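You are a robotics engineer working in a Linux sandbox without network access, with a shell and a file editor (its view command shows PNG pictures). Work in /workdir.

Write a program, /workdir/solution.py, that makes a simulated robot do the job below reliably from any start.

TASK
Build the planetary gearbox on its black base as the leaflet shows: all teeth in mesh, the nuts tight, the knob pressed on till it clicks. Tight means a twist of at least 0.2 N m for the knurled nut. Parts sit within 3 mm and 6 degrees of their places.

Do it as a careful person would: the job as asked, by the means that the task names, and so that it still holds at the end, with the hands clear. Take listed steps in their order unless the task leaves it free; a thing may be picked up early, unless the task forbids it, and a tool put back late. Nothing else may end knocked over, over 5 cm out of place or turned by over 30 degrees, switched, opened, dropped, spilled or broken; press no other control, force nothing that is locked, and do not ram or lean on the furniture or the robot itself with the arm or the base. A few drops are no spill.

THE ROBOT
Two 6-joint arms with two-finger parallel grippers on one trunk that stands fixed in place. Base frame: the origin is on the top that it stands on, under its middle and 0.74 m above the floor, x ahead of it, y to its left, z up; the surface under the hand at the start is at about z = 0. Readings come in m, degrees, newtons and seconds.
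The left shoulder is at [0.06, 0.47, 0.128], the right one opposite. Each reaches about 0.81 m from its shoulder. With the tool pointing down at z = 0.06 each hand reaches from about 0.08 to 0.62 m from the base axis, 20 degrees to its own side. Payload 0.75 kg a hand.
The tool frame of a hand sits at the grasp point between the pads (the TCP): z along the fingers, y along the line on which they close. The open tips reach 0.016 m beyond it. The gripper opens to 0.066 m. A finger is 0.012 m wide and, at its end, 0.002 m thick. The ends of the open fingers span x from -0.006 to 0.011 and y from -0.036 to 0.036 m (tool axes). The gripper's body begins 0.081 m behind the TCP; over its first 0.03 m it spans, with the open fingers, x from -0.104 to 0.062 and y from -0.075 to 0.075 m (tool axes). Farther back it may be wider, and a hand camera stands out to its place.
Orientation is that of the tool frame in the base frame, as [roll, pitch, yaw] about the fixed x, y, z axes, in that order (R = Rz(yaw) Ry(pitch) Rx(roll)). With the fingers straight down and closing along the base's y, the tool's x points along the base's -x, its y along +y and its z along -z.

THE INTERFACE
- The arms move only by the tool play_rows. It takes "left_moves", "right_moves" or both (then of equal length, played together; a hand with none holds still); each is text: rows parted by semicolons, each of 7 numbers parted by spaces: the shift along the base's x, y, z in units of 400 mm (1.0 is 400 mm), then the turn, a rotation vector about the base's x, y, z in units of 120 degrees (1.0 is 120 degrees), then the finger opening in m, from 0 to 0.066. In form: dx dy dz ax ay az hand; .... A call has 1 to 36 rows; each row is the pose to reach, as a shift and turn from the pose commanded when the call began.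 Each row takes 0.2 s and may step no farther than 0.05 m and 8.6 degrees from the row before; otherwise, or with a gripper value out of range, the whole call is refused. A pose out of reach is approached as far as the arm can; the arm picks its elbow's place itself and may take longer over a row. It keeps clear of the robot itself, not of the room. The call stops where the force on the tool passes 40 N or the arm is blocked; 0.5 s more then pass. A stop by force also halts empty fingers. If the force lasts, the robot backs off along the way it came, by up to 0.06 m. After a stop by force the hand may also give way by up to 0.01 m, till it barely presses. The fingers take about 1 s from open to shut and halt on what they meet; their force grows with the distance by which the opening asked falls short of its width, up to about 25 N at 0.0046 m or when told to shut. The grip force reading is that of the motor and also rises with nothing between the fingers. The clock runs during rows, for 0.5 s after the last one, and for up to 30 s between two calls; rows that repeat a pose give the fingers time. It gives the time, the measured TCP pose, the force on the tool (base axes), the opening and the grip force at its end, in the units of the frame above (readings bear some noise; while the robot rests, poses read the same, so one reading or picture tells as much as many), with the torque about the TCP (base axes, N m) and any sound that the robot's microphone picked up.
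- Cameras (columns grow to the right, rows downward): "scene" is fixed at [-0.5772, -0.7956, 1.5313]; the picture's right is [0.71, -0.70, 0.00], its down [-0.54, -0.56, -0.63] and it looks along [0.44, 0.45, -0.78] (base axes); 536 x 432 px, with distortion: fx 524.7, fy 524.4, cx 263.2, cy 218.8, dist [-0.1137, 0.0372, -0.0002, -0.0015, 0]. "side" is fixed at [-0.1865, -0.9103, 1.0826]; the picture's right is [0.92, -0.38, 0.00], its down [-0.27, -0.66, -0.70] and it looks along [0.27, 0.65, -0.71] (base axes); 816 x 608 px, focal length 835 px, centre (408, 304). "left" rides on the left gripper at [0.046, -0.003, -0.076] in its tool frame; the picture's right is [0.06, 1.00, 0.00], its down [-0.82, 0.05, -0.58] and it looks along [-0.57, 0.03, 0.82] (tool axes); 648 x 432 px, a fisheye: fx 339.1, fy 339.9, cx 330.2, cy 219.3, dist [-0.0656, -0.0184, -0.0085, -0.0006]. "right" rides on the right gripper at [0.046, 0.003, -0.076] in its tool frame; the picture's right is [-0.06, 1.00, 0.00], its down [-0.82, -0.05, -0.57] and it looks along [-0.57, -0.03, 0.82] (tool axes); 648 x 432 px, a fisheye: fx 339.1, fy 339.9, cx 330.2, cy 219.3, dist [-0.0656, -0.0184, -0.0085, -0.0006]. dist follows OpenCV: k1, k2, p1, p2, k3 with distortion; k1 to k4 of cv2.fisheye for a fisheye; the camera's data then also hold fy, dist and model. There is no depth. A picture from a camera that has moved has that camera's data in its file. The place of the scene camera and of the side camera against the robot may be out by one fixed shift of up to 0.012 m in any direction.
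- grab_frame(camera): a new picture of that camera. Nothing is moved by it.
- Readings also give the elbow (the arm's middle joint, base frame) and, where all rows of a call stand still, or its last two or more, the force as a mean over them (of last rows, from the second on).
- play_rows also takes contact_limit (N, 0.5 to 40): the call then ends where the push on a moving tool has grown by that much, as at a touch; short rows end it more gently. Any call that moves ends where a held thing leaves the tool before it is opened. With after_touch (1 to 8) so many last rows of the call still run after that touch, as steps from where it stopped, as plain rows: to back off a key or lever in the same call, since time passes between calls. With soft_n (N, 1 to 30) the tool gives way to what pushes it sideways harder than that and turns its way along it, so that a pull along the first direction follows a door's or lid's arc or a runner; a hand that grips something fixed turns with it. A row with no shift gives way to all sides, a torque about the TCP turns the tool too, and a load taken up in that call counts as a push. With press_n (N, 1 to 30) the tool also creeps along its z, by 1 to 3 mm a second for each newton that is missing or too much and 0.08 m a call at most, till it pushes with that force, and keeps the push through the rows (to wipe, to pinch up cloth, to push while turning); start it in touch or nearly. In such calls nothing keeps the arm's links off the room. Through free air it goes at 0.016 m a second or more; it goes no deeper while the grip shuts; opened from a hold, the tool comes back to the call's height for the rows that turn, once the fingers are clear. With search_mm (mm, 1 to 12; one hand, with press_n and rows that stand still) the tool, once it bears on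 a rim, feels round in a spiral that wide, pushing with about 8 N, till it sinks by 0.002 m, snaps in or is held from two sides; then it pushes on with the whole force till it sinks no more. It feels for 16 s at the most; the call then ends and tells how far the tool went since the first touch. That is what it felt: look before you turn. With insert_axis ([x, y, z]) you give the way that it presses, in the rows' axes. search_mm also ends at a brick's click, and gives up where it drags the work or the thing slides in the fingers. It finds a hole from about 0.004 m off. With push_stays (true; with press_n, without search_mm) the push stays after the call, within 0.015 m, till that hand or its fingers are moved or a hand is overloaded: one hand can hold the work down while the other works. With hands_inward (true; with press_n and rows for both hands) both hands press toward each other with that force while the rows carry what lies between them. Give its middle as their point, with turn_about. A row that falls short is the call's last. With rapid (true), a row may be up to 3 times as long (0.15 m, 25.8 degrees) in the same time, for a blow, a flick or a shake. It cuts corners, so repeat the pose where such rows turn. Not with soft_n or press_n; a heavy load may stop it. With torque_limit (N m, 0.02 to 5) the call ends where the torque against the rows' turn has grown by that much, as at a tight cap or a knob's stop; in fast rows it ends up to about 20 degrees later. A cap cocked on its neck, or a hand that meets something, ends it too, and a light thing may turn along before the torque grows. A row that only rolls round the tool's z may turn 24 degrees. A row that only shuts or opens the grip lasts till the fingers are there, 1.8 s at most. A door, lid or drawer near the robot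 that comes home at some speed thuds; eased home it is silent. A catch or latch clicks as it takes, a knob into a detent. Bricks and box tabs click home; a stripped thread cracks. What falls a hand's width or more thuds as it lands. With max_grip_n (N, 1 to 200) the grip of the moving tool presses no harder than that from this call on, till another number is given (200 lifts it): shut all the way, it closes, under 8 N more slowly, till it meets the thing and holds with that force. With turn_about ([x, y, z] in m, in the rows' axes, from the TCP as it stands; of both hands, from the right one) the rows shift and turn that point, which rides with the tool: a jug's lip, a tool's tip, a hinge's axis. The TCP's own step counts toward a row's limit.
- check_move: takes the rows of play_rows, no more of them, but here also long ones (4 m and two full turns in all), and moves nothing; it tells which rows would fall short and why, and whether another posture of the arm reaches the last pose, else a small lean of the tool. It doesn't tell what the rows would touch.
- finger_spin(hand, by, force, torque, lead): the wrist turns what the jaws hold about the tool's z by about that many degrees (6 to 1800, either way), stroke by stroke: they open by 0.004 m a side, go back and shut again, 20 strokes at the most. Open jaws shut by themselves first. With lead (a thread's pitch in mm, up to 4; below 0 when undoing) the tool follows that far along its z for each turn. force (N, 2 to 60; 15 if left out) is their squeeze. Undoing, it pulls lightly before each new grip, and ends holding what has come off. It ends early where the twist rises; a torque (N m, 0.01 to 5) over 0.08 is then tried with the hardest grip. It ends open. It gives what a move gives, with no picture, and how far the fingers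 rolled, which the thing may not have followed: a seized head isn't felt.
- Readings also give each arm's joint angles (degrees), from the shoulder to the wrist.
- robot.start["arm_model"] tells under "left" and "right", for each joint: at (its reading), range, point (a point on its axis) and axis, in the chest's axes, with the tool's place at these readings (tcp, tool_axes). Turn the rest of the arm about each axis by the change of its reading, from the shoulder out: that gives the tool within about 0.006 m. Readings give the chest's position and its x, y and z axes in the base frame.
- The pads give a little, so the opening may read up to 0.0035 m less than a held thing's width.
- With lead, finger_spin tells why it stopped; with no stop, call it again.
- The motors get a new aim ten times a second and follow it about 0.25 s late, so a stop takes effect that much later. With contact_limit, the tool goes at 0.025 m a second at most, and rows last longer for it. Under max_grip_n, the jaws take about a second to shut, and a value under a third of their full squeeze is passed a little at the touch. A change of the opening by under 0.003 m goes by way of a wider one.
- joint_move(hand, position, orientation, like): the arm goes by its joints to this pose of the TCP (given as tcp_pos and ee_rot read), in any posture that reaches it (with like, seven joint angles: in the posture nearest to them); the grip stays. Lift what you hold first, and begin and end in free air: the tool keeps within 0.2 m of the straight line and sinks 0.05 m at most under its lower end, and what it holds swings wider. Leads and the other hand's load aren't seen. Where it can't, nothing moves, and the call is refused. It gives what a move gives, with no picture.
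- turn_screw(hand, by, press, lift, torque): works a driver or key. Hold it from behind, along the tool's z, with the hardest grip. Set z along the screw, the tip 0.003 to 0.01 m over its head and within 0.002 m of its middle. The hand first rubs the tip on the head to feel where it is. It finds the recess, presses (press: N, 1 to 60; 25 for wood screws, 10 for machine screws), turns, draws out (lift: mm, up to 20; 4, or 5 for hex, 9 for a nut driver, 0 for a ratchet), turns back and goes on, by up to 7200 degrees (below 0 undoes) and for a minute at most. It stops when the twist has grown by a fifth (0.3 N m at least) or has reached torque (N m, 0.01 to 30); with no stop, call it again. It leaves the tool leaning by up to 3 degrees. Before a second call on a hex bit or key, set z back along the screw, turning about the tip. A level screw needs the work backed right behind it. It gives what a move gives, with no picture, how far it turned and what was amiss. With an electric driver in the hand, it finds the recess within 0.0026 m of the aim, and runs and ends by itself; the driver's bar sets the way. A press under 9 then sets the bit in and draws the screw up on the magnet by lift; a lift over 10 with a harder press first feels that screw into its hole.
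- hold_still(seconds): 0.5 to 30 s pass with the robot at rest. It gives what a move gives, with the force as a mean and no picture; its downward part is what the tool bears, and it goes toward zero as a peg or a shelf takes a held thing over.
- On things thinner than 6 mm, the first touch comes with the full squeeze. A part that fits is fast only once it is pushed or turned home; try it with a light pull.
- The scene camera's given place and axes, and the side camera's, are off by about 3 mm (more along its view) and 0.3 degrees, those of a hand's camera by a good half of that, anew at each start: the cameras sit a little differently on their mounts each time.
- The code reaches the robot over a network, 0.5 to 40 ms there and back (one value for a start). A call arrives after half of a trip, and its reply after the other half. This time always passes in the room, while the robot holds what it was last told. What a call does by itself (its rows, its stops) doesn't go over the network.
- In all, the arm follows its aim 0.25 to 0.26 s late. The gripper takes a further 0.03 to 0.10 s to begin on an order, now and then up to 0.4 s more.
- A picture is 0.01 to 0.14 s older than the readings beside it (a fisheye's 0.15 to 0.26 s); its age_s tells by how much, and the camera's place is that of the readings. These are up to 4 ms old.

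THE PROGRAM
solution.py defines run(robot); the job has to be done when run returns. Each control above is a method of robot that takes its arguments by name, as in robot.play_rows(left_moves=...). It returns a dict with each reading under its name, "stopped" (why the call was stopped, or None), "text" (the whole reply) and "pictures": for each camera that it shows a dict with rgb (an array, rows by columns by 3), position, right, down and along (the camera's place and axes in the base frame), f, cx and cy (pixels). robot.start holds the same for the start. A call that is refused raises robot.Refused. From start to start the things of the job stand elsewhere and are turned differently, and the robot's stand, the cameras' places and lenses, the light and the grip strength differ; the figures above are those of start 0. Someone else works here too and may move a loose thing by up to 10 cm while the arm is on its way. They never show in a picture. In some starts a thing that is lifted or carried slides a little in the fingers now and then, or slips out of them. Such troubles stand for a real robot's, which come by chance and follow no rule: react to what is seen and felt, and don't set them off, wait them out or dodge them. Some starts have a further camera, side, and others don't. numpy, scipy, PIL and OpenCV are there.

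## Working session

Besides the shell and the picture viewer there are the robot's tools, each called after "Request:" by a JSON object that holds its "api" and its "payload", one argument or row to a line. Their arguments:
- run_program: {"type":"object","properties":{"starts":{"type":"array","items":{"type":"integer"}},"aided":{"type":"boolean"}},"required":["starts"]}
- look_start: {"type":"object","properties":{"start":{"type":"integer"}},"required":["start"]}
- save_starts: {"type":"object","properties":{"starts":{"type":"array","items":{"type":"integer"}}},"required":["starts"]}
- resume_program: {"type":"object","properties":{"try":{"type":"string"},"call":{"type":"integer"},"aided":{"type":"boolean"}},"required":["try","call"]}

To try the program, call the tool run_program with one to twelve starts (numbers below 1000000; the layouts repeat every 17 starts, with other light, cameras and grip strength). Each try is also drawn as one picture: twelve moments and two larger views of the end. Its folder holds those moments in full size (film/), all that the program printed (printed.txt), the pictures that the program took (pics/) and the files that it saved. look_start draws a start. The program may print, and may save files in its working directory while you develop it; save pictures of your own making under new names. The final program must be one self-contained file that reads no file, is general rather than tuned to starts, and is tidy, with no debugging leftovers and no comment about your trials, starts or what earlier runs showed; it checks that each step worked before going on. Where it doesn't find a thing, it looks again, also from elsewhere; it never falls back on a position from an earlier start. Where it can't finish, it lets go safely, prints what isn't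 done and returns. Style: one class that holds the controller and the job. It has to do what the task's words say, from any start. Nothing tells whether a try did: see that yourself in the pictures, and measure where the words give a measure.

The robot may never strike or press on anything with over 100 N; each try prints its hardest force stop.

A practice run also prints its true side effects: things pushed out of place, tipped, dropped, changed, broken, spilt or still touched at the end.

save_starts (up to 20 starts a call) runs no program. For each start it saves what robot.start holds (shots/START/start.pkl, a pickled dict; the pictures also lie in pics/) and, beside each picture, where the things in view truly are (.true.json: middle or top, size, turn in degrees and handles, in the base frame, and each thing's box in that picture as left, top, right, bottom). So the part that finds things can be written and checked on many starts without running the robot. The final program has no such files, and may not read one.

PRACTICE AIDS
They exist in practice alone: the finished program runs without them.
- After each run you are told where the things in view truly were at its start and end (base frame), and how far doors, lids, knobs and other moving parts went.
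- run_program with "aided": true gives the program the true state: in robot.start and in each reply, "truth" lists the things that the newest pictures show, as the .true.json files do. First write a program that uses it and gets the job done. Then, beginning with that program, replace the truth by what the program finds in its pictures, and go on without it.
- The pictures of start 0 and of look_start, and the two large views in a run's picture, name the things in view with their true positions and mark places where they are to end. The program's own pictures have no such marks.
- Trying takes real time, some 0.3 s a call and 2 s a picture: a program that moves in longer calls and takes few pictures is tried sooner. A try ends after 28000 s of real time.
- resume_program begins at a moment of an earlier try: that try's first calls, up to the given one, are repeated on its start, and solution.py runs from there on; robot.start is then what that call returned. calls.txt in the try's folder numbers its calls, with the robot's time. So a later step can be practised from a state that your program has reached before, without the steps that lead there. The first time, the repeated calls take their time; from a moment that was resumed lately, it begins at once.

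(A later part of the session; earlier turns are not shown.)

```bash
cd /workdir && wc -l src/*.py && cat src/6_class.py | head -520
```

```text
  182 src/1_geometry.py
  235 src/2_models.py
  229 src/3_vision.py
  174 src/4_survey.py
   51 src/5_clearance.py
  782 src/6_class.py
 1653 total
# ---------------------------------------------------------------- the robot and its job

# Places to look from, as heading toward the other arm, radius from the shoulder, height, lean.
BASE_OUTLOOKS = [(70, 0.33, 0.27, 0), (52, 0.36, 0.27, 0), (35, 0.28, 0.28, 10), (88, 0.25, 0.27, 10)]
TABLE_OUTLOOKS = [(105, 0.2, 0.26, 5), (90, 0.17, 0.24, -20), (45, 0.2, 0.24, -20),
                  (0, 0.2, 0.24, -20), (0, 0.25, 0.28, 10), (30, 0.28, 0.28, 10)]
PARKED = (0, 0.22, 0.25, 0)

# How far a fit may stray from what is expected: mm along and degrees about the part's axes.
STACK_SPREAD = (3, 3, 3, 1, 1, 1)
ROTOR_SPREAD = (0.3, 0.3, 0.3, 0.3, 0.3, 5)
SEATED_SPREAD = (0.1, 0.1, 3, 0.5, 0.5, 5)
HELD_SPREAD = (1, 0.5, 0.1, 0.1, 0.2, 3)
SLID_SPREAD = (3, 1, 2, 2, 8, 3)

LEAFLET = ["bush", "output carrier", "ring", *["planet"] * 3, "middle carrier", "ring",
           *["planet"] * 3, "sun", "cover", *["nut"] * 3, "knob"]
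GEARS = ("planet", "sun")
PROUD = {"planet": 5.5, "sun": 5.5, "nut": 10}  # mm by which a part may seem to stand above its seat
STUD_TOP = 100 * MM
SNUG, TIGHT = 0.15, 0.3  # twist on a nut, N m
STEEPEST = rad([-50, 40])  # the leans at which the hand still clears the table


class GearboxBuilder:
    """Moves the arms, keeps track of the parts and does the leaflet's steps in order."""

    def __init__(self, robot):
        self.robot = robot
        self.reading = robot.start
        self.arms = [Bag(name=name, shoulder=shoulder, error=np.zeros(6), opening=OPEN, held=None)
                     for name, shoulder in SHOULDERS.items()]
        self.base = None
        self.room = Bag(heights=np.full(GRID_X.shape, -1, "f4"))
        self.loose = []  # parts on the table, with poses in the robot's frame
        self.built = []  # parts in the gearbox, with poses in the frame of its base
        self.rotor = []  # of these, the topmost carrier and the gears on it
        self.clicked = False

    # ------------------------------------------------------------ moving

    def read_pose(self, arm):
        turn = Rotation.from_euler("xyz", self.reading[f"{arm.name}_ee_rot"], degrees=True)
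        return pose(turn.as_matrix(), self.reading[f"{arm.name}_tcp_pos"])

    def joints(self, arm):
        return backward(SHOULDERS[arm.name], self.read_pose(arm)) + arm.error

    def tool(self, arm):
        return forward(arm.shoulder, self.joints(arm))

    def gap(self, arm):
        return self.reading[f"{arm.name}_opening"]

    def slack(self, arm):
        """How far the joints' aims lead them, as far as friction accounts for it."""
        return np.clip(arm.aim - self.joints(arm), -STICTION, STICTION)

    def push(self, arm):
        """How far the tool is aimed into what it touches; a millimetre is about a newton."""
        q = self.joints(arm)
        return (jacobian(arm.shoulder, q) @ (arm.aim - q - self.slack(arm)))[:3]

    def take_over(self, arm):
        """Orders the pose that the arm reads, so that its command is known from here on."""
        self.forget_lead(arm)
        self.reading = self.robot.joint_move(hand=arm.name,
                                             position=self.reading[f"{arm.name}_tcp_pos"],
                                             orientation=self.reading[f"{arm.name}_ee_rot"])

    def forget_lead(self, arm):
        arm.aim = self.joints(arm)
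        arm.command = arm.aim - arm.error

    def send(self, arm, moves, change, **options):
        """Plays rows that change the joints' aim by so much; False where they were cut short."""
        rows = [np.r_[move[:3] / 0.4, move[3:] / rad(120), arm.opening] for move in moves]
        text = ";".join(" ".join(f"{value:.6f}" for value in row) for row in rows)
        self.reading = self.robot.play_rows(**{f"{arm.name}_moves": text}, **options)
        arm.aim, arm.command = arm.aim + change, arm.command + change
        self.clicked |= any(sound in self.reading["text"] for sound in ("click", "snap"))
        cut_short = self.reading["stopped"] or "out of reach" in self.reading["text"]
        if cut_short:
            self.forget_lead(arm)
        self.check_grip(arm)
        return not cut_short

    def check_grip(self, arm):
        if arm.held and self.gap(arm) < (arm.held.width - 6) * MM:
            kind, arm.held = arm.held.kind, None
            raise InterruptedError(f"the {kind} is not between the fingers")

    def play(self, arm, aims):
        """Takes the joints' aims through the given ones, in rows of an allowed length."""
        path = np.clip(np.array(aims) - arm.aim + arm.command, JOINT_LOW - rad(8), JOINT_HIGH + rad(4))
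        poses = [forward(arm.shoulder, arm.command)]
        for last, q in zip([arm.command, *path], path):
            step = twist(poses[-1], forward(arm.shoulder, q))
            count = 1 + int(max(norm(step[:3]) / 0.049, norm(step[3:]) / rad(8.3)))
            poses += [forward(arm.shoulder, each) for each in np.linspace(last, q, count + 1)[1:]]
        return self.send(arm, [twist(poses[0], each) for each in poses[1:]], path[-1] - arm.command)

    def roll(self, arm, opening, angle, step=23, **options):
        """Sets the fingers, then rolls the hand about its own axis."""
        self.play(arm, [arm.aim - self.slack(arm)])
        arm.opening = opening
        axis = forward(arm.shoulder, arm.command)[:3, 2]
        angles = np.linspace(0, angle, 2 + int(abs(deg(angle)) / step))
        return self.send(arm, [np.r_[0, 0, 0, axis * each] for each in angles],
                         np.eye(6)[5] * angle, **options)

    def follow(self, arm, route, speed=1.0, touching=False):
        """Moves through joint waypoints, easing in and out, with each aim set past the friction.

        In free air, a lead beyond the friction is an error of the reckoning and is forgotten.
        """
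        here, slack = self.joints(arm), self.slack(arm)
        if not touching:
            arm.aim = here + slack
        push = arm.aim - here - slack
        fine = np.vstack([np.linspace(a, b, 7)[:-1] for a, b in zip([here, *route], route)]
                         + [route[-1]])
        poses = [forward(arm.shoulder, q) for q in fine]
        steps = np.array([twist(a, b) for a, b in zip(poses, poses[1:])])
        way = np.r_[0, np.cumsum(np.maximum(norm(steps[:, :3], axis=1) / 0.042,
                                            norm(steps[:, 3:], axis=1) / rad(7.4)) + 1e-9)]
        pace = np.r_[0.3, np.ones(int(way[-1] / speed + 0.3)), 0.6, 0.25]
        marks = np.cumsum(pace) / pace.sum() * way[-1]
        path = np.array([np.interp(marks, way, column) for column in fine.T]).T
        aims = []
        for last, q in zip([here, *path], path):
            heading = np.clip((q - last) / rad(0.04), -1, 1)
            slack = slack + heading * STICTION - abs(heading) * slack
            aims.append(q + slack + push)
        return all(self.play(arm, piece) for piece in np.array_split(aims, 1 + len(aims) // 23))

    def glide(self, arm, goal, speed=0.3, touching=False):
        """Moves the tool along a straight line."""
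        here = self.tool(arm)
        shares = np.linspace(0, 1, 2 + int(norm(twist(here, goal)[:3]) / 0.01))[1:]
        route = [backward(arm.shoulder, part_way(here, goal, share)) for share in shares]
        route = np.clip(route, JOINT_LOW - rad(6), JOINT_HIGH + rad(3))
        return self.follow(arm, route, speed, touching)

    def home_in(self, arm, goal, across, height):
        """Corrects until the fingertips are within so many mm of the goal's; False if far off.

        The joints overshoot small steps, so a small miss is made up only in part.
        """
        halts = 0
        for attempt in range(13):
            miss = twist(self.tool(arm) @ pose(position=TIP), goal @ pose(position=TIP))
            worst = max(norm(miss[:2]) / (across * MM), abs(miss[2]) / (height * MM),
                        norm(miss[3:]) / rad(0.4 + 0.4 * across))
            if attempt == 12 or halts == 2 or worst < max(1, attempt / 5):
                break
            share = 0.65 if attempt and norm(miss[:3]) < 7 * MM else 1
            halts += not self.glide(arm, part_way(self.tool(arm), goal, share))
        return norm(miss[:2]) < (across + 4) * MM and abs(miss[2]) < (height + 7) * MM

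    def settle(self, arm, goal, across, height):
        if not self.home_in(arm, goal, across, height):
            raise InterruptedError(f"the {arm.name} hand does not get to its place")

    def fingers(self, arm, opening):
        arm.opening = min(opening, OPEN)
        self.send(arm, np.zeros((2, 6)), 0)

    def bodies(self, but=None):
        """Everything known on the table, as (kind, pose in the robot's frame)."""
        if self.base is None:
            return []
        return ([("base", self.base)]
                + [(part.kind, self.base @ part.pose) for part in self.built if part is not but]
                + [(part.kind, part.pose) for part in self.loose if part is not but])

    def swing(self, arm, goal):
        """Takes the tool to a pose in free air, by a wider way where the first is barred."""
        for detour in range(3):
            if self.follow(arm, self.route(arm, goal, detour), 1 - 0.3 * detour):
                return
        raise InterruptedError(f"the way of the {arm.name} hand is barred")

    def route(self, arm, goal, detour):
        """Joint waypoints of the roomiest of a few ways to a pose."""
        maps = obstacle_maps(self.room.heights, self.bodies())
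        points = hand_points(self.gap(arm))
        if arm.held:
            points = np.vstack([points, carry(arm.held.pose, SHAPES[arm.held.kind].point[::3])])
        start, end = self.joints(arm), backward(arm.shoulder, goal)

        def lifted(q, height):
            return backward(arm.shoulder, raised(forward(arm.shoulder, q), height))

        def drawn_in(q, radius):
            place = np.r_[arm.shoulder[:2] + radius * unit(q[0]), 0.19 + 0.02 * detour]
            return np.r_[backward(arm.shoulder, tool_pose(place, q[0]))[:5], q[5]]

        def cost(route):
            path = np.vstack([np.linspace(a, b, 3 + int(deg(abs(b - a).max()) / 3))[1:]
                              for a, b in zip([start] + route, route)])[:-1]
            costs = [crowding(maps, carry(forward(arm.shoulder, q), points)) for q in path]
            return max(costs) + 3 * np.mean(costs) + 1000 * (min(map(joint_margin, path)) < -0.1)

        routes = [[end]] + [[via(start, size), via(end, size), end] for via, size in
                            ((lifted, 0.03), (lifted, 0.07), (drawn_in, 0.36), (drawn_in, 0.22))]
        routes = routes[2 * detour:]
        return routes[0] if cost(routes[0]) <= 3 else min(routes, key=cost)

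    def go_to_outlook(self, arm, outlook):
        heading, radius, height, lean = outlook
        heading = -np.sign(arm.shoulder[1]) * rad(heading)
        place = np.r_[arm.shoulder[:2] + radius * unit(heading), height]
        if norm(self.tool(arm)[:3, 3] - place) > 0.03:
            self.swing(arm, tool_pose(place, heading, rad(lean)))

    def go_over(self, arm, place, aside=0):
        """Takes the hand to where its camera looks down on a place, from so many degrees aside."""
        away = place[:2] - arm.shoulder[:2]
        heading = np.arctan2(away[1], away[0]) + rad(aside)
        spot = arm.shoulder[:2] + np.clip(norm(away) - 0.03, 0.2, 0.48) * unit(heading)
        self.swing(arm, tool_pose(np.r_[spot, 0.17], heading))

    def make_way_for(self, arm):
        for other in self.arms:
            if other is not arm:
                self.go_to_outlook(other, PARKED)

    # ------------------------------------------------------------ seeing

    def snap(self, arm):
        self.reading = self.robot.hold_still(seconds=0.5)
        picture = self.robot.grab_frame(camera=arm.name)["pictures"][arm.name]
        return Bag(arm=arm, picture=picture, joints=self.joints(arm) - arm.error,
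                   opening=self.gap(arm))

    def view_of(self, shot):
        arm = shot.arm
        return make_view(shot.picture, forward(arm.shoulder, shot.joints + arm.error), arm.mount,
                         shot.opening)

    def look(self, arm):
        view = self.view_of(self.snap(arm))
        self.check_grip(arm)
        return view

    def get_bearings(self):
        """Finds the cameras' mounts, the base, the arms' errors, the room and the parts."""
        for arm in self.arms:
            picture = self.robot.grab_frame(camera=arm.name)["pictures"][arm.name]
            told = inverse(self.read_pose(arm)) @ camera_pose(picture)
            fitted = fit_mount(picture, told, OPEN)
            arm.mount = fitted.pose if fitted.quality > 0.5 else told
            self.take_over(arm)
        shots, sightings = [], []
        for arm in self.arms:
            self.make_way_for(arm)
            seen = []
            for outlook in BASE_OUTLOOKS:
                self.go_to_outlook(arm, outlook)
                shots.append(self.snap(arm))
                view = self.view_of(shots[-1])
                found = find_base(view)
                if found.quality > 0.42:
                    seen.append((arm.name, shots[-1].joints, inverse(view.tool) @ found.pose))
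                if len(seen) == 2:
                    break
            if not seen:
                raise RuntimeError(f"the {arm.name} camera does not find the base")
            sightings += seen
            for outlook in TABLE_OUTLOOKS:
                self.go_to_outlook(arm, outlook)
                shots.append(self.snap(arm))
        self.base, errors = fit_arm_errors(sightings)
        for arm in self.arms:
            arm.error, arm.shoulder = errors[arm.name][:6], arm.shoulder + errors[arm.name][6:]
            arm.aim, arm.base = arm.aim + arm.error, self.base
        views = [self.view_of(shot) for shot in shots]
        self.room = measure_room(table_map(views), self.base)
        self.loose = self.parts_in(views, None)

    def parts_in(self, views, lost):
        """The loose parts that the views show beside the gearbox."""
        hull = carry(self.base, plate(0, self.headroom() - 0.02, circle(0.07)).corners.reshape(-1, 3))
        for view in views if self.built else []:
            cv2.fillConvexPoly(view.clear, cv2.convexHull(pixels_of(view, hull).astype("i4")), 0)
        return spot_parts(views, table_map(views), self.room, lost)

    def look_for(self, arm, kind):
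        """Notes the likeliest part of a kind that lies near the place under this hand."""
        place = self.tool(arm)[:2, 3]
        self.go_over(arm, place)
        self.loose += [part for part in self.parts_in([self.look(arm)], kind)
                       if part.kind == kind and norm(part.pose[:2, 3] - place) < 0.15
                       and not any(overlap(part, known) for known in self.loose)][:1]

    def hunt(self, kind, shift):
        """Searches the whole table for a lost kind of part, with the outlooks shifted sideways."""
        views = []
        for arm, (heading, *rest) in product(self.arms, BASE_OUTLOOKS + TABLE_OUTLOOKS):
            self.make_way_for(arm)
            self.go_to_outlook(arm, (heading + shift, *rest))
            views.append(self.look(arm))
        self.loose = self.parts_in(views, kind)

    def sight_loose(self, view, part, reach):
        """Measures a part on the table afresh; False where it is no longer there."""
        others = [body for body in self.bodies(part) if norm(body[1] - part.pose, axis=0)[3] < 0.17]
        level = upright(*foot_of(part.kind, part.pose), yaw_of(part.pose))
        found = fit_resting(view, part.kind, level, reach, others)
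        part.pose, part.quality = nearest(alike(part.kind, found.pose), part.pose), found.quality
        return found.quality > 0.3

    def sight_held(self, arm, view):
        """Measures how the part sits in the fingers; a slide is believed where it fits better."""
        held, pinch = arm.held, view.tool @ pose(position=PINCH)
        body = [(held.kind, pose(position=-PINCH) @ held.pose)]
        freedom = np.array([1, 1, 1, 1 if SHAPES[held.kind].radius > 25 * MM else 0.25, 1,
                            1 if LOOKS[held.kind].period else 0.1])
        pivots = [pose(rot_y(angle)) for angle in rad(np.arange(-42, 43, 7))]
        trials = [([pinch], HELD_SPREAD, 0)] + [
            ([raised(pinch, z * MM) @ pivot for pivot in pivots], SLID_SPREAD,
             0.05 if held.kind == "knob" else 0.015) for z in (-6, -3, 0, 3, 6)]
        best = 0.2
        for guesses, spread, doubt in trials:
            found = search(view, body, guesses, 20, spread * freedom)
            found = refine(view, body, found.pose, spread * freedom)
            move = twist(pinch, found.pose)
            merit = found.quality - doubt - 5 * norm(move[:3]) - 0.1 * norm(move[3:])
            if merit > best:
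                best, held.pose = merit, inverse(view.tool) @ found.pose @ body[0][1]

    def sight_stack(self, arm, view):
        """Measures the base's pose as this arm sees it, and how far the gears have turned."""
        fixed = [part for part in self.built if part.kind in ("bush", "ring", "cover")]
        found = search(view, alone("base") + [(part.kind, part.pose) for part in fixed],
                       [arm.base, self.base], 16, STACK_SPREAD, self.screens(arm, view, fixed)[1:])
        if found.quality > 0.25:
            arm.base = found.pose
        if self.rotor:
            self.sight_rotor(arm, view)

    def screens(self, arm, view, but):
        """What may hide these parts of the gearbox: the base, its other parts and a held one."""
        screens = [("base", arm.base)] + [(part.kind, arm.base @ part.pose) for part in self.built
                                          if all(part is not other for other in but)]
        return screens + ([(arm.held.kind, view.tool @ arm.held.pose)] if arm.held else [])

    def sight_rotor(self, arm, view):
        """Follows the topmost carrier and its gears, which turn at a touch."""
        screens = self.screens(arm, view, self.rotor)
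        hub = upright(*self.rotor[0].pose[:3, 3])

        def rolled(angle):
            spin = {"planet": -3 * angle, "sun": 3 * angle}
            return [(part.kind, inverse(hub) @ part.pose @ upright(yaw=spin.get(part.kind, 0)))
                    for part in self.rotor]

        def best(angles):
            slid = [(slide(view, rolled(angle), frame, 2, screens)[0], angle, frame) for angle in angles
                    for frame in [arm.base @ upright(z=hub[2, 3], yaw=angle)]]
            return max((refine(view, rolled(angle), frame, ROTOR_SPREAD, screens)
                        for _, angle, frame in sorted(slid, key=lambda entry: -entry[0])[:2]),
                       key=lambda fit: fit.quality)

        found = best(rad(np.arange(-6, 7, 2)))
        if found.quality < 0.35:
            found = best(rad(np.arange(-60, 61, 2)))
        if found.quality > 0.3 and found.support > 60:
            moved = inverse(arm.base) @ found.pose
            for part, (_, at) in zip(self.rotor, rolled(yaw_of(moved))):
                part.pose = upright(*moved[:2, 3], hub[2, 3], yaw_of(moved)) @ at

    def sight_seated(self, arm, part):
        """Fits a part at or above its seat; the fit's pose is in the frame of that seat."""
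        view = self.look(arm)
        self.sight_stack(arm, view)
        seat, screens = arm.base @ part.pose, self.screens(arm, view, [part])
        turns = turns_of(part.kind, 6 if part.kind in GEARS else 360)
        found = max((refine(view, alone(part.kind), seat @ raised(turn, z * MM), SEATED_SPREAD, screens)
                     for z in (0, 4, 8, 12, 16) for turn in turns), key=lambda fit: fit.quality)
        found.pose = inverse(seat) @ found.pose
        return found

    # ------------------------------------------------------------ planning

    def stance_cost(self, arm, tool, rise, points, maps):
        """The cost of working at a tool pose and of rising straight up from it."""
        cost = max(posture_cost(backward(arm.shoulder, raised(tool, z)) - arm.error)
                   for z in (0, rise))
        return cost if cost > BLOCKED else cost + crowding(maps, carry(tool, points))

    def best_seat(self, arm, step, seats, grip, maps):
        """The cost of the seat that is easiest to serve with this grip, and that seat."""
        points, costs = hand_points((GRIPS[step.kind].width + 4) * MM), []
        tips = points[:, 2] > -0.01
        gearbox = self.bodies()[:1 + len(self.built)]
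        for seat in seats:
            tool = raised(self.base @ seat @ grip, step.rest)
            cost = self.stance_cost(arm, tool, self.headroom() - seat[2, 3], points[~tips], maps)
            costs.append(cost + (cost < BLOCKED and tip_crowding(gearbox, carry(tool, points[tips]))))
        return min(costs), seats[np.argmin(costs)]

    def grips_for(self, step):
        """Ways to hold a part, the best first: direct ones suit its seat, others right it."""
        maps, options = obstacle_maps(self.room.heights, self.bodies()), []
        spec = GRIPS[step.kind]
        for arm, angle, side, lean in product(self.arms, spec.angles,
                                              (1, -1) if LOOKS[step.kind].period == 120 else (1,),
                                              (0, 8, -8, 16, -16, 24, -24, 32)):
            grip = grip_pose(step.kind, rad(angle), side, rad(lean))
            cost, _ = self.best_seat(arm, step, step.seats(), grip, maps)
            options.append(Bag(arm=arm, grip=grip, width=spec.width, direct=cost < DETOUR,
                               cost=min(cost, DETOUR) + 0.45 * abs(lean) + 0.1 * lean, fallen=False))
        for arm, heading, lean in product(self.arms, (0, pi) if step.kind in FALLS else (),
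                                          rad(np.arange(-180, 180, 5))):
            options.append(Bag(arm=arm, grip=righting_grip(step.kind, heading, lean),
                               width=FALLS[step.kind].width, direct=False, fallen=True,
                               cost=50 * abs(lean - np.clip(lean, *STEEPEST)) + 10 * abs(lean)))
        return sorted(options, key=lambda option: option.cost)

    def plan(self, step, failed):
        """The easiest way to take a part toward its seat, unlike the ways that failed, or None."""
        best, options = Bag(cost=np.inf), self.grips_for(step)
        for part in (part for part in self.loose if part.kind == step.kind):
            maps = obstacle_maps(self.room.heights, self.bodies(part))
            for option in options:
                if option.cost > best.cost or option.fallen != (tilt_of(part.pose) > 0.1):
                    continue
                points = hand_points((option.width + GRIPS[step.kind].room) * MM)
                for start in alike(step.kind, part.pose):
                    tool = start @ option.grip
                    if tool[2, 2] > -0.6 or abs(tool[2, 1]) > 0.3:
                        continue
                    cost = (option.cost + self.stance_cost(option.arm, tool, 0.06, points, maps)
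                            + 100 * max(0, 0.64 + tool[2, :3] @ SIGHT[:, 2]) + 30 * abs(tool[2, 1])
                            + 500 * max(0, 0.42 - part.quality)
                            + 40 * sum(near(way.tool, tool, 0.02) for way in failed))
                    if cost < best.cost:
                        best = Bag(**{**vars(option), "cost": cost}, part=part, tool=tool)
        if best.cost > BLOCKED:
            return None
        best.part.pose = best.tool @ inverse(best.grip)
        return best

    def find_way(self, step, failed):
        """A way to take a part; where none is known, the table is searched again."""
        shifts = [0, 15, -15]
        while not (way := self.plan(step, failed)):
            if not shifts:
                raise RuntimeError(f"no {step.kind} is to be found within reach")
            self.hunt(step.kind, shifts.pop(0))
        return way

    def open_place(self, arm):
        """A tool pose that has the held part on the table, with room to take hold of it again."""
        held, maps = arm.held, obstacle_maps(self.room.heights, self.bodies())
        room = cv2.distanceTransform((self.room.free & (maps[0] < 0)).astype("u1"), cv2.DIST_L2, 5)
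        lean = np.clip(lean_for(held.pose), *STEEPEST)
        next_lean = -0.7 * lean * (abs(lean_for(held.pose) - lean) > 0.3)
        points, options = hand_points(OPEN), []
        for heading, radius in product(rad(np.arange(-100, 101, 3)), np.arange(0.2, 0.52, 0.02)):
            place = np.r_[arm.shoulder[:2] + radius * unit(heading), 0]
            spare = lookup(room, cells_of(place)) * CELL - SHAPES[held.kind].radius
            for turn in rad(np.arange(-135, 136, 45)) if spare > 0.012 else ():
                tool = tool_pose((0, 0, 0), heading + turn, lean)
                tool[:3, 3] = place - foot_of(held.kind, tool @ held.pose)
                tool = raised(tool, max(0, 2 * MM - carry(tool, points)[:, 2].min()))
                again = tool_pose(place + [0, 0, 0.024], heading + turn, next_lean)
                options.append((sum(self.stance_cost(arm, each, 0.06, points, maps)
                                    for each in (tool, again)) - 1000 * min(spare, 0.06), tool))
        if not options:
            raise RuntimeError(f"there is no room to put the {held.kind} down")
        return min(options, key=lambda option: option[0])[1]

    def headroom(self):
        """The height at which a part's foot passes over the gearbox."""
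        return 0.014 + max([STUD_TOP] + [part.pose[2, 3] + SHAPES[part.kind].height
                                         for part in self.built])

    # ------------------------------------------------------------ handling

    def pick(self, arm, part, grip, width):
        """Takes a part from the table, measuring it afresh on the way down."""
        self.make_way_for(arm)
        arm.opening = min(OPEN, (width + GRIPS[part.kind].room) * MM)
        self.swing(arm, raised(part.pose @ grip, 0.075))
        for height, reach in (0.04, 40), (0, 12):
            planned = part.pose @ grip
            self.settle(arm, raised(planned, height), 2.5, 6 if height else 2.5)
            if not self.sight_loose(self.look(arm), part, reach):
                self.loose = [other for other in self.loose if other is not part]
                raise InterruptedError(f"the {part.kind} is not where it was")
            if not near(planned, part.pose @ grip, 0.015):
                raise InterruptedError(f"the {part.kind} has moved")
        self.grasp(arm, part, grip, width)
        self.rise(arm, 0.05)
        self.sight_held(arm, self.look(arm))

    def grasp(self, arm, part, grip, width):
        self.settle(arm, part.pose @ grip, 1, 1.2)
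        held = Bag(kind=part.kind, pose=inverse(self.tool(arm)) @ part.pose, width=width)
        held.pose[1, 3] = inverse(grip)[1, 3]
        self.loose = [other for other in self.loose if other is not part]
        self.fingers(arm, (width - 10) * MM)
        arm.held = held
        self.check_grip(arm)

    def let_go(self, arm):
        """Lifts the hand clear, after standing what it holds in the open, as upright as it can."""
        try:
            if arm.held:
                self.rise(arm, self.headroom() - (self.tool(arm) @ arm.held.pose)[2, 3])
                tool = self.open_place(arm)
                self.swing(arm, raised(tool, 0.06))
                self.home_in(arm, raised(tool, 8 * MM), 3, 3)
                self.glide(arm, tool, 0.2)
                self.fingers(arm, self.gap(arm) + 13 * MM)
        except InterruptedError:
            if arm.held:
```

```bash
cd /workdir && sed -n 520,790p src/6_class.py
```

```text
            if arm.held:
                raise
        self.release(arm)

    def ease(self, arm):
        """Takes back what the aim has been pushed beyond the hand's place."""
        if norm(self.push(arm)) > MM:
            self.play(arm, np.linspace(arm.aim, self.joints(arm) + self.slack(arm), 3)[1:])

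    def lower(self, arm, goal, entry, rest):
        """Lowers the held part toward the tool pose goal, feeling its way with a light push.

        The part meets its seat entry above the goal, and is to stop rest above it.
        """
        point = arm.held.pose[:3, 3]
        foot = pose(position=carry(goal, point))
        probe, stalls = np.eye(4), 0
        for _ in range(45):
            *aside, left = carry(self.tool(arm), point) - foot[:3, 3]
            if left < rest + MM or stalls > 8:
                break
            touching, inside = left < entry + 1.5 * MM, left < entry - 5 * MM
            spare = (9 if inside else 5) * MM + touching * self.push(arm)[2]
            step = np.clip(spare, 0, min(left - rest, (7 if inside else 3) * MM))
            if spare < 1.5 * MM:
                stalls += 1
                probe = upright(*(0.6 + 0.15 * stalls) * MM * unit(2.4 * stalls), 0,
                                0.6 * MM / SHAPES[arm.held.kind].radius * np.sin(1.7 * stalls))
            elif inside:
                probe = upright(*0.5 * np.array(aside))
            elif left > entry + 8 * MM:
                step = left - entry - 5 * MM
            if not self.glide(arm, raised(foot @ probe @ inverse(foot) @ goal, left - step), 0.2,
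                              touching):
                break
        self.ease(arm)

    def carry_over(self, arm, step):
        """Brings the held part over the seat that suits the way it is held; gives that seat."""
        grip = inverse(arm.held.pose)
        cost, seat = self.best_seat(arm, step, step.seats(), grip,
                                    obstacle_maps(self.room.heights, self.bodies()))
        if cost > BLOCKED:
            raise InterruptedError(f"the {step.kind} sits badly in the fingers")
        self.swing(arm, raised(arm.base @ seat @ grip, self.headroom() - seat[2, 3]))
        return seat

    def insert(self, arm, step, seat):
        """Lines the held part up with a seat and lowers it till it is well in; gives the seat."""
        held, maps = arm.held, obstacle_maps(self.room.heights, self.bodies())
        entry = step.rim - seat[2, 3]
        lowered, attempts = False, 0
        for _ in range(11):
            view = self.look(arm)
            self.sight_held(arm, view)
            self.sight_stack(arm, view)
            seat = nearest(step.seats(), seat)
            goal = arm.base @ seat @ inverse(held.pose)
            off = inverse(arm.base @ seat) @ view.tool @ held.pose
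            tips = carry(inverse(held.pose), hand_points(self.gap(arm)))[:, 2].min()
            rest = step.rest + np.clip(GRIPS[step.kind].height * MM - tips, 0, 2 * MM)
            enough = min(rest + (3 if attempts < 2 else 9) * MM, entry - 4.7 * MM)
            if lowered and off[2, 3] < enough and tilt_of(off) < rad(8) and norm(off[:2, 3]) < 5 * MM:
                return seat
            if lowered:
                self.rise(arm, entry + 9 * MM - off[2, 3])
                lowered = False
            elif self.best_seat(arm, step, [seat], inverse(held.pose), maps)[0] > 2 * BLOCKED:
                break
            elif off[2, 3] > entry + 0.022 or norm(off[:2, 3]) > 5 * MM or tilt_of(off) > rad(4):
                self.settle(arm, raised(goal, max(off[2, 3] - 2 * MM, entry + 0.01)), 2.5, 4)
                self.settle(arm, raised(goal, entry + 0.011), 2, 4)
            else:
                self.lower(arm, goal, entry, rest)
                lowered, attempts = True, attempts + 1
        raise InterruptedError(f"the {step.kind} does not go in")

    def nut_stance(self, arm, nut, angle, height):
        """The tool's pose round a nut, leaning only as far as the arm's reach makes it."""
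        tips = carry(arm.base @ nut.pose, (0, 0, height))
        heading = np.arctan2(*(tips - arm.shoulder)[1::-1])
        for lean in rad(np.arange(16)):
            tool = tool_pose(tips, heading, lean) @ upright(yaw=angle) @ pose(position=-NUT_TIP)
            if backward(arm.shoulder, tool)[2] > rad(41):
                break
        return tool

    def screw(self, nut):
        """Runs a nut down its stud, stroke by stroke, till it has twice borne the full twist."""
        arm = min(self.arms, key=lambda each: norm((self.base @ nut.pose)[:3, 3] - each.shoulder))
        self.make_way_for(arm)
        self.swing(arm, self.nut_stance(arm, nut, 0, 0.045))
        leaning, stops = self.nut_stance(arm, nut, 0, 0.01)[2, 2] > -np.cos(rad(3.5)), 0
        proud = 8 * MM
        for _ in range(50):
            span = rad(100 if stops or leaning else 300)
            self.fingers(arm, 40 * MM)
            self.home_in(arm, self.nut_stance(arm, nut, self.joints(arm)[5], 0.03), 4, 8)
            self.roll(arm, 40 * MM, -span / 2 - self.joints(arm)[5])
            self.home_in(arm, self.nut_stance(arm, nut, -span / 2, 0.03), 2.5, 8)
            found = self.sight_seated(arm, nut)
            if found.quality > 0.28:
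                proud = np.clip(found.pose[2, 3], 0, 8 * MM)
            if not self.home_in(arm, self.nut_stance(arm, nut, -span / 2, 7 * MM + proud / 2), 1.5, 2):
                continue
            turned = self.roll(arm, 16 * MM, span, 3 if stops else 23 if proud > 2 * MM else 10,
                               torque_limit=TIGHT if stops else SNUG)
            resisted = not turned and "torque grew" in self.reading["text"] and self.gap(arm) > 21 * MM
            stops = stops + 1 if resisted and proud < 3 * MM else 0
            if stops == 3:
                break
        self.release(arm)
        found = self.inspect(arm, nut)
        if stops < 3 or found.quality < 0.28 or found.pose[2, 3] > 3 * MM:
            raise RuntimeError("a nut does not come tight")

    def press(self, arm):
        """Pushes down harder and harder, till a click is heard."""
        for _ in range(6):
            if self.clicked or not self.glide(arm, raised(self.tool(arm), -6 * MM), 0.2, True):
                break
        self.ease(arm)

    def rise(self, arm, height):
        if height > 0:
            self.glide(arm, raised(self.tool(arm), height))

    def release(self, arm):
        arm.held = None
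        self.fingers(arm, self.gap(arm) + 5 * MM)
        self.rise(arm, max(0.03, self.headroom() + 0.01 - carry(self.tool(arm), TIP)[2]))
        self.fingers(arm, OPEN)

    def inspect(self, arm, part):
        """The pose of a part just put in, in the frame of its seat; in doubt it looks again."""
        found = self.sight_seated(arm, part)
        for aside in 0, 4, -4:
            if found.quality > 0.4:
                break
            self.go_over(arm, (self.base @ part.pose)[:3, 3], aside)
            found = max(found, self.sight_seated(arm, part), key=lambda fit: fit.quality)
        return found

    def mount(self, arm, step, grip):
        """Puts the held part in and checks it; takes hold again where it stands proud."""
        seat, built, rotor = self.carry_over(arm, step), self.built, self.rotor
        self.clicked = False
        for attempt in range(4):
            try:
                seat = self.insert(arm, step, seat)
                if step.kind == "knob":
                    self.press(arm)
            except InterruptedError:
                if arm.held:
                    raise
            part, slipped = Bag(kind=step.kind, pose=seat), arm.held is None
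            self.add(part)
            try:
                self.release(arm)
                found = self.inspect(arm, part)
            finally:
                self.built, self.rotor, seat = built, rotor, part.pose
            if found.quality < (0.4 if slipped else 0.28):
                raise InterruptedError(f"the {step.kind} is not in its seat")
            if found.pose[2, 3] < PROUD.get(step.kind, 3.5) * MM and (
                    self.clicked or step.kind != "knob"):
                if step.kind in ("ring", "cover", *GEARS):
                    part.pose = seat @ upright(*found.pose[:2, 3], 0, yaw_of(found.pose))
                return self.add(part)
            if attempt < 3:
                part.pose = arm.base @ seat @ found.pose
                arm.opening = (GRIPS[step.kind].width + 7) * MM
                self.swing(arm, raised(part.pose @ grip, self.headroom() - seat[2, 3]))
                self.settle(arm, raised(part.pose @ grip, 0.02), 1.5, 4)
                self.grasp(arm, part, grip, GRIPS[step.kind].width)
        raise RuntimeError(f"the {step.kind} does not come home")

    def add(self, part):
        self.built = self.built + [part]
        self.rotor = [part] if "carrier" in part.kind else self.rotor + [part] * (part.kind in GEARS)
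        return part

    def fit_part(self, kind, places, rim, rest=1 * MM):
        """Puts a part of a kind into one of places().

        It meets a rim at the given height, and is let go with rest still to sink.
        """
        step = Bag(kind=kind, rim=rim, rest=rest,
                   seats=lambda: [seat for place in places() for seat in alike(kind, place)])
        failed = []
        while len(failed) < 14:
            way = self.find_way(step, failed)
            try:
                self.pick(way.arm, way.part, way.grip, way.width)
                if way.direct:
                    return self.mount(way.arm, step, way.grip)
            except InterruptedError as hitch:
                print(f"Trying again: {hitch}.")
            failed.append(way)
            self.let_go(way.arm)
            self.look_for(way.arm, kind)
        raise RuntimeError(f"the {kind} could not be put in")

    # ------------------------------------------------------------ the leaflet

    def build_stage(self, carrier, floor, level):
        """Adds a ring on the floor and three planets at the level; gives the place of their sun."""
        ring = self.fit_part("ring", lambda: [upright(z=floor)], STUD_TOP)
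        gap = yaw_of(ring.pose) + rad(5)

        def free_pins():
            pins = carry(carrier.pose, np.c_[PINS * MM, np.zeros(3)])[:, :2] - ring.pose[:2, 3]
            radii = norm(pins, axis=1)[:, None]
            pins = ring.pose[:2, 3] + pins / radii * np.clip(radii - 0.2 * MM, 29.6 * MM, 30.6 * MM)
            return [upright(*pin, level, 3 * gap - 2 * yaw_of(carrier.pose)) for pin in pins
                    if all(norm(pin - part.pose[:2, 3]) > 0.012 for part in self.rotor)]

        for _ in range(3):
            self.fit_part("planet", free_pins, level + 17 * MM, floor + 12.7 * MM - level)
        return lambda: upright(*carrier.pose[:2, 3] / 2, level,
                               4 * yaw_of(carrier.pose) - 3 * gap + rad(15))

    def build(self):
        def between_studs(place):
            return [place @ upright(yaw=rad(30) * np.round(2 - yaw_of(place) / rad(30)))]

        def free_studs():
            return [upright(*stud, 84 * MM) for stud in STUDS * MM
                    if all(norm(stud - part.pose[:2, 3]) > 0.012 for part in self.built)]

        self.get_bearings()
        self.fit_part("bush", lambda: [upright(z=16 * MM)], 30 * MM, 5 * MM)
        carrier = self.fit_part("output carrier", lambda: between_studs(upright(z=17.5 * MM)),
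                                32 * MM, 2 * MM)
        sun_place = self.build_stage(carrier, 30 * MM, 37 * MM)
        carrier = self.fit_part("middle carrier", lambda: between_studs(sun_place()), 53 * MM)
        sun_place = self.build_stage(carrier, 54 * MM, 59.3 * MM)
        self.fit_part("sun", lambda: [sun_place()], 76 * MM)
        self.rotor = []
        self.fit_part("cover", lambda: [upright(z=78 * MM)], 111 * MM)
        for _ in range(3):
            self.screw(self.fit_part("nut", free_studs, STUD_TOP - MM, 6 * MM))
        self.fit_part("knob", lambda: [upright(z=97 * MM)], 110 * MM, 4 * MM)

    def stand_down(self):
        """Puts down what is still held and takes both hands clear."""
        for arm in self.arms:
            if arm.held or self.tool(arm)[2, 3] < self.headroom():
                self.let_go(arm)
            self.go_to_outlook(arm, PARKED)

    def work(self):
        for job in self.build, self.stand_down:
            try:
                job()
            except (RuntimeError, InterruptedError, self.robot.Refused) as trouble:
                print(f"Stopped: {trouble}.")
        left = LEAFLET[len(self.built):]
        print(f"Not fitted: {', '.join(left)}." if left else "The gearbox is built.")


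def run(robot):
    GearboxBuilder(robot).work()
```

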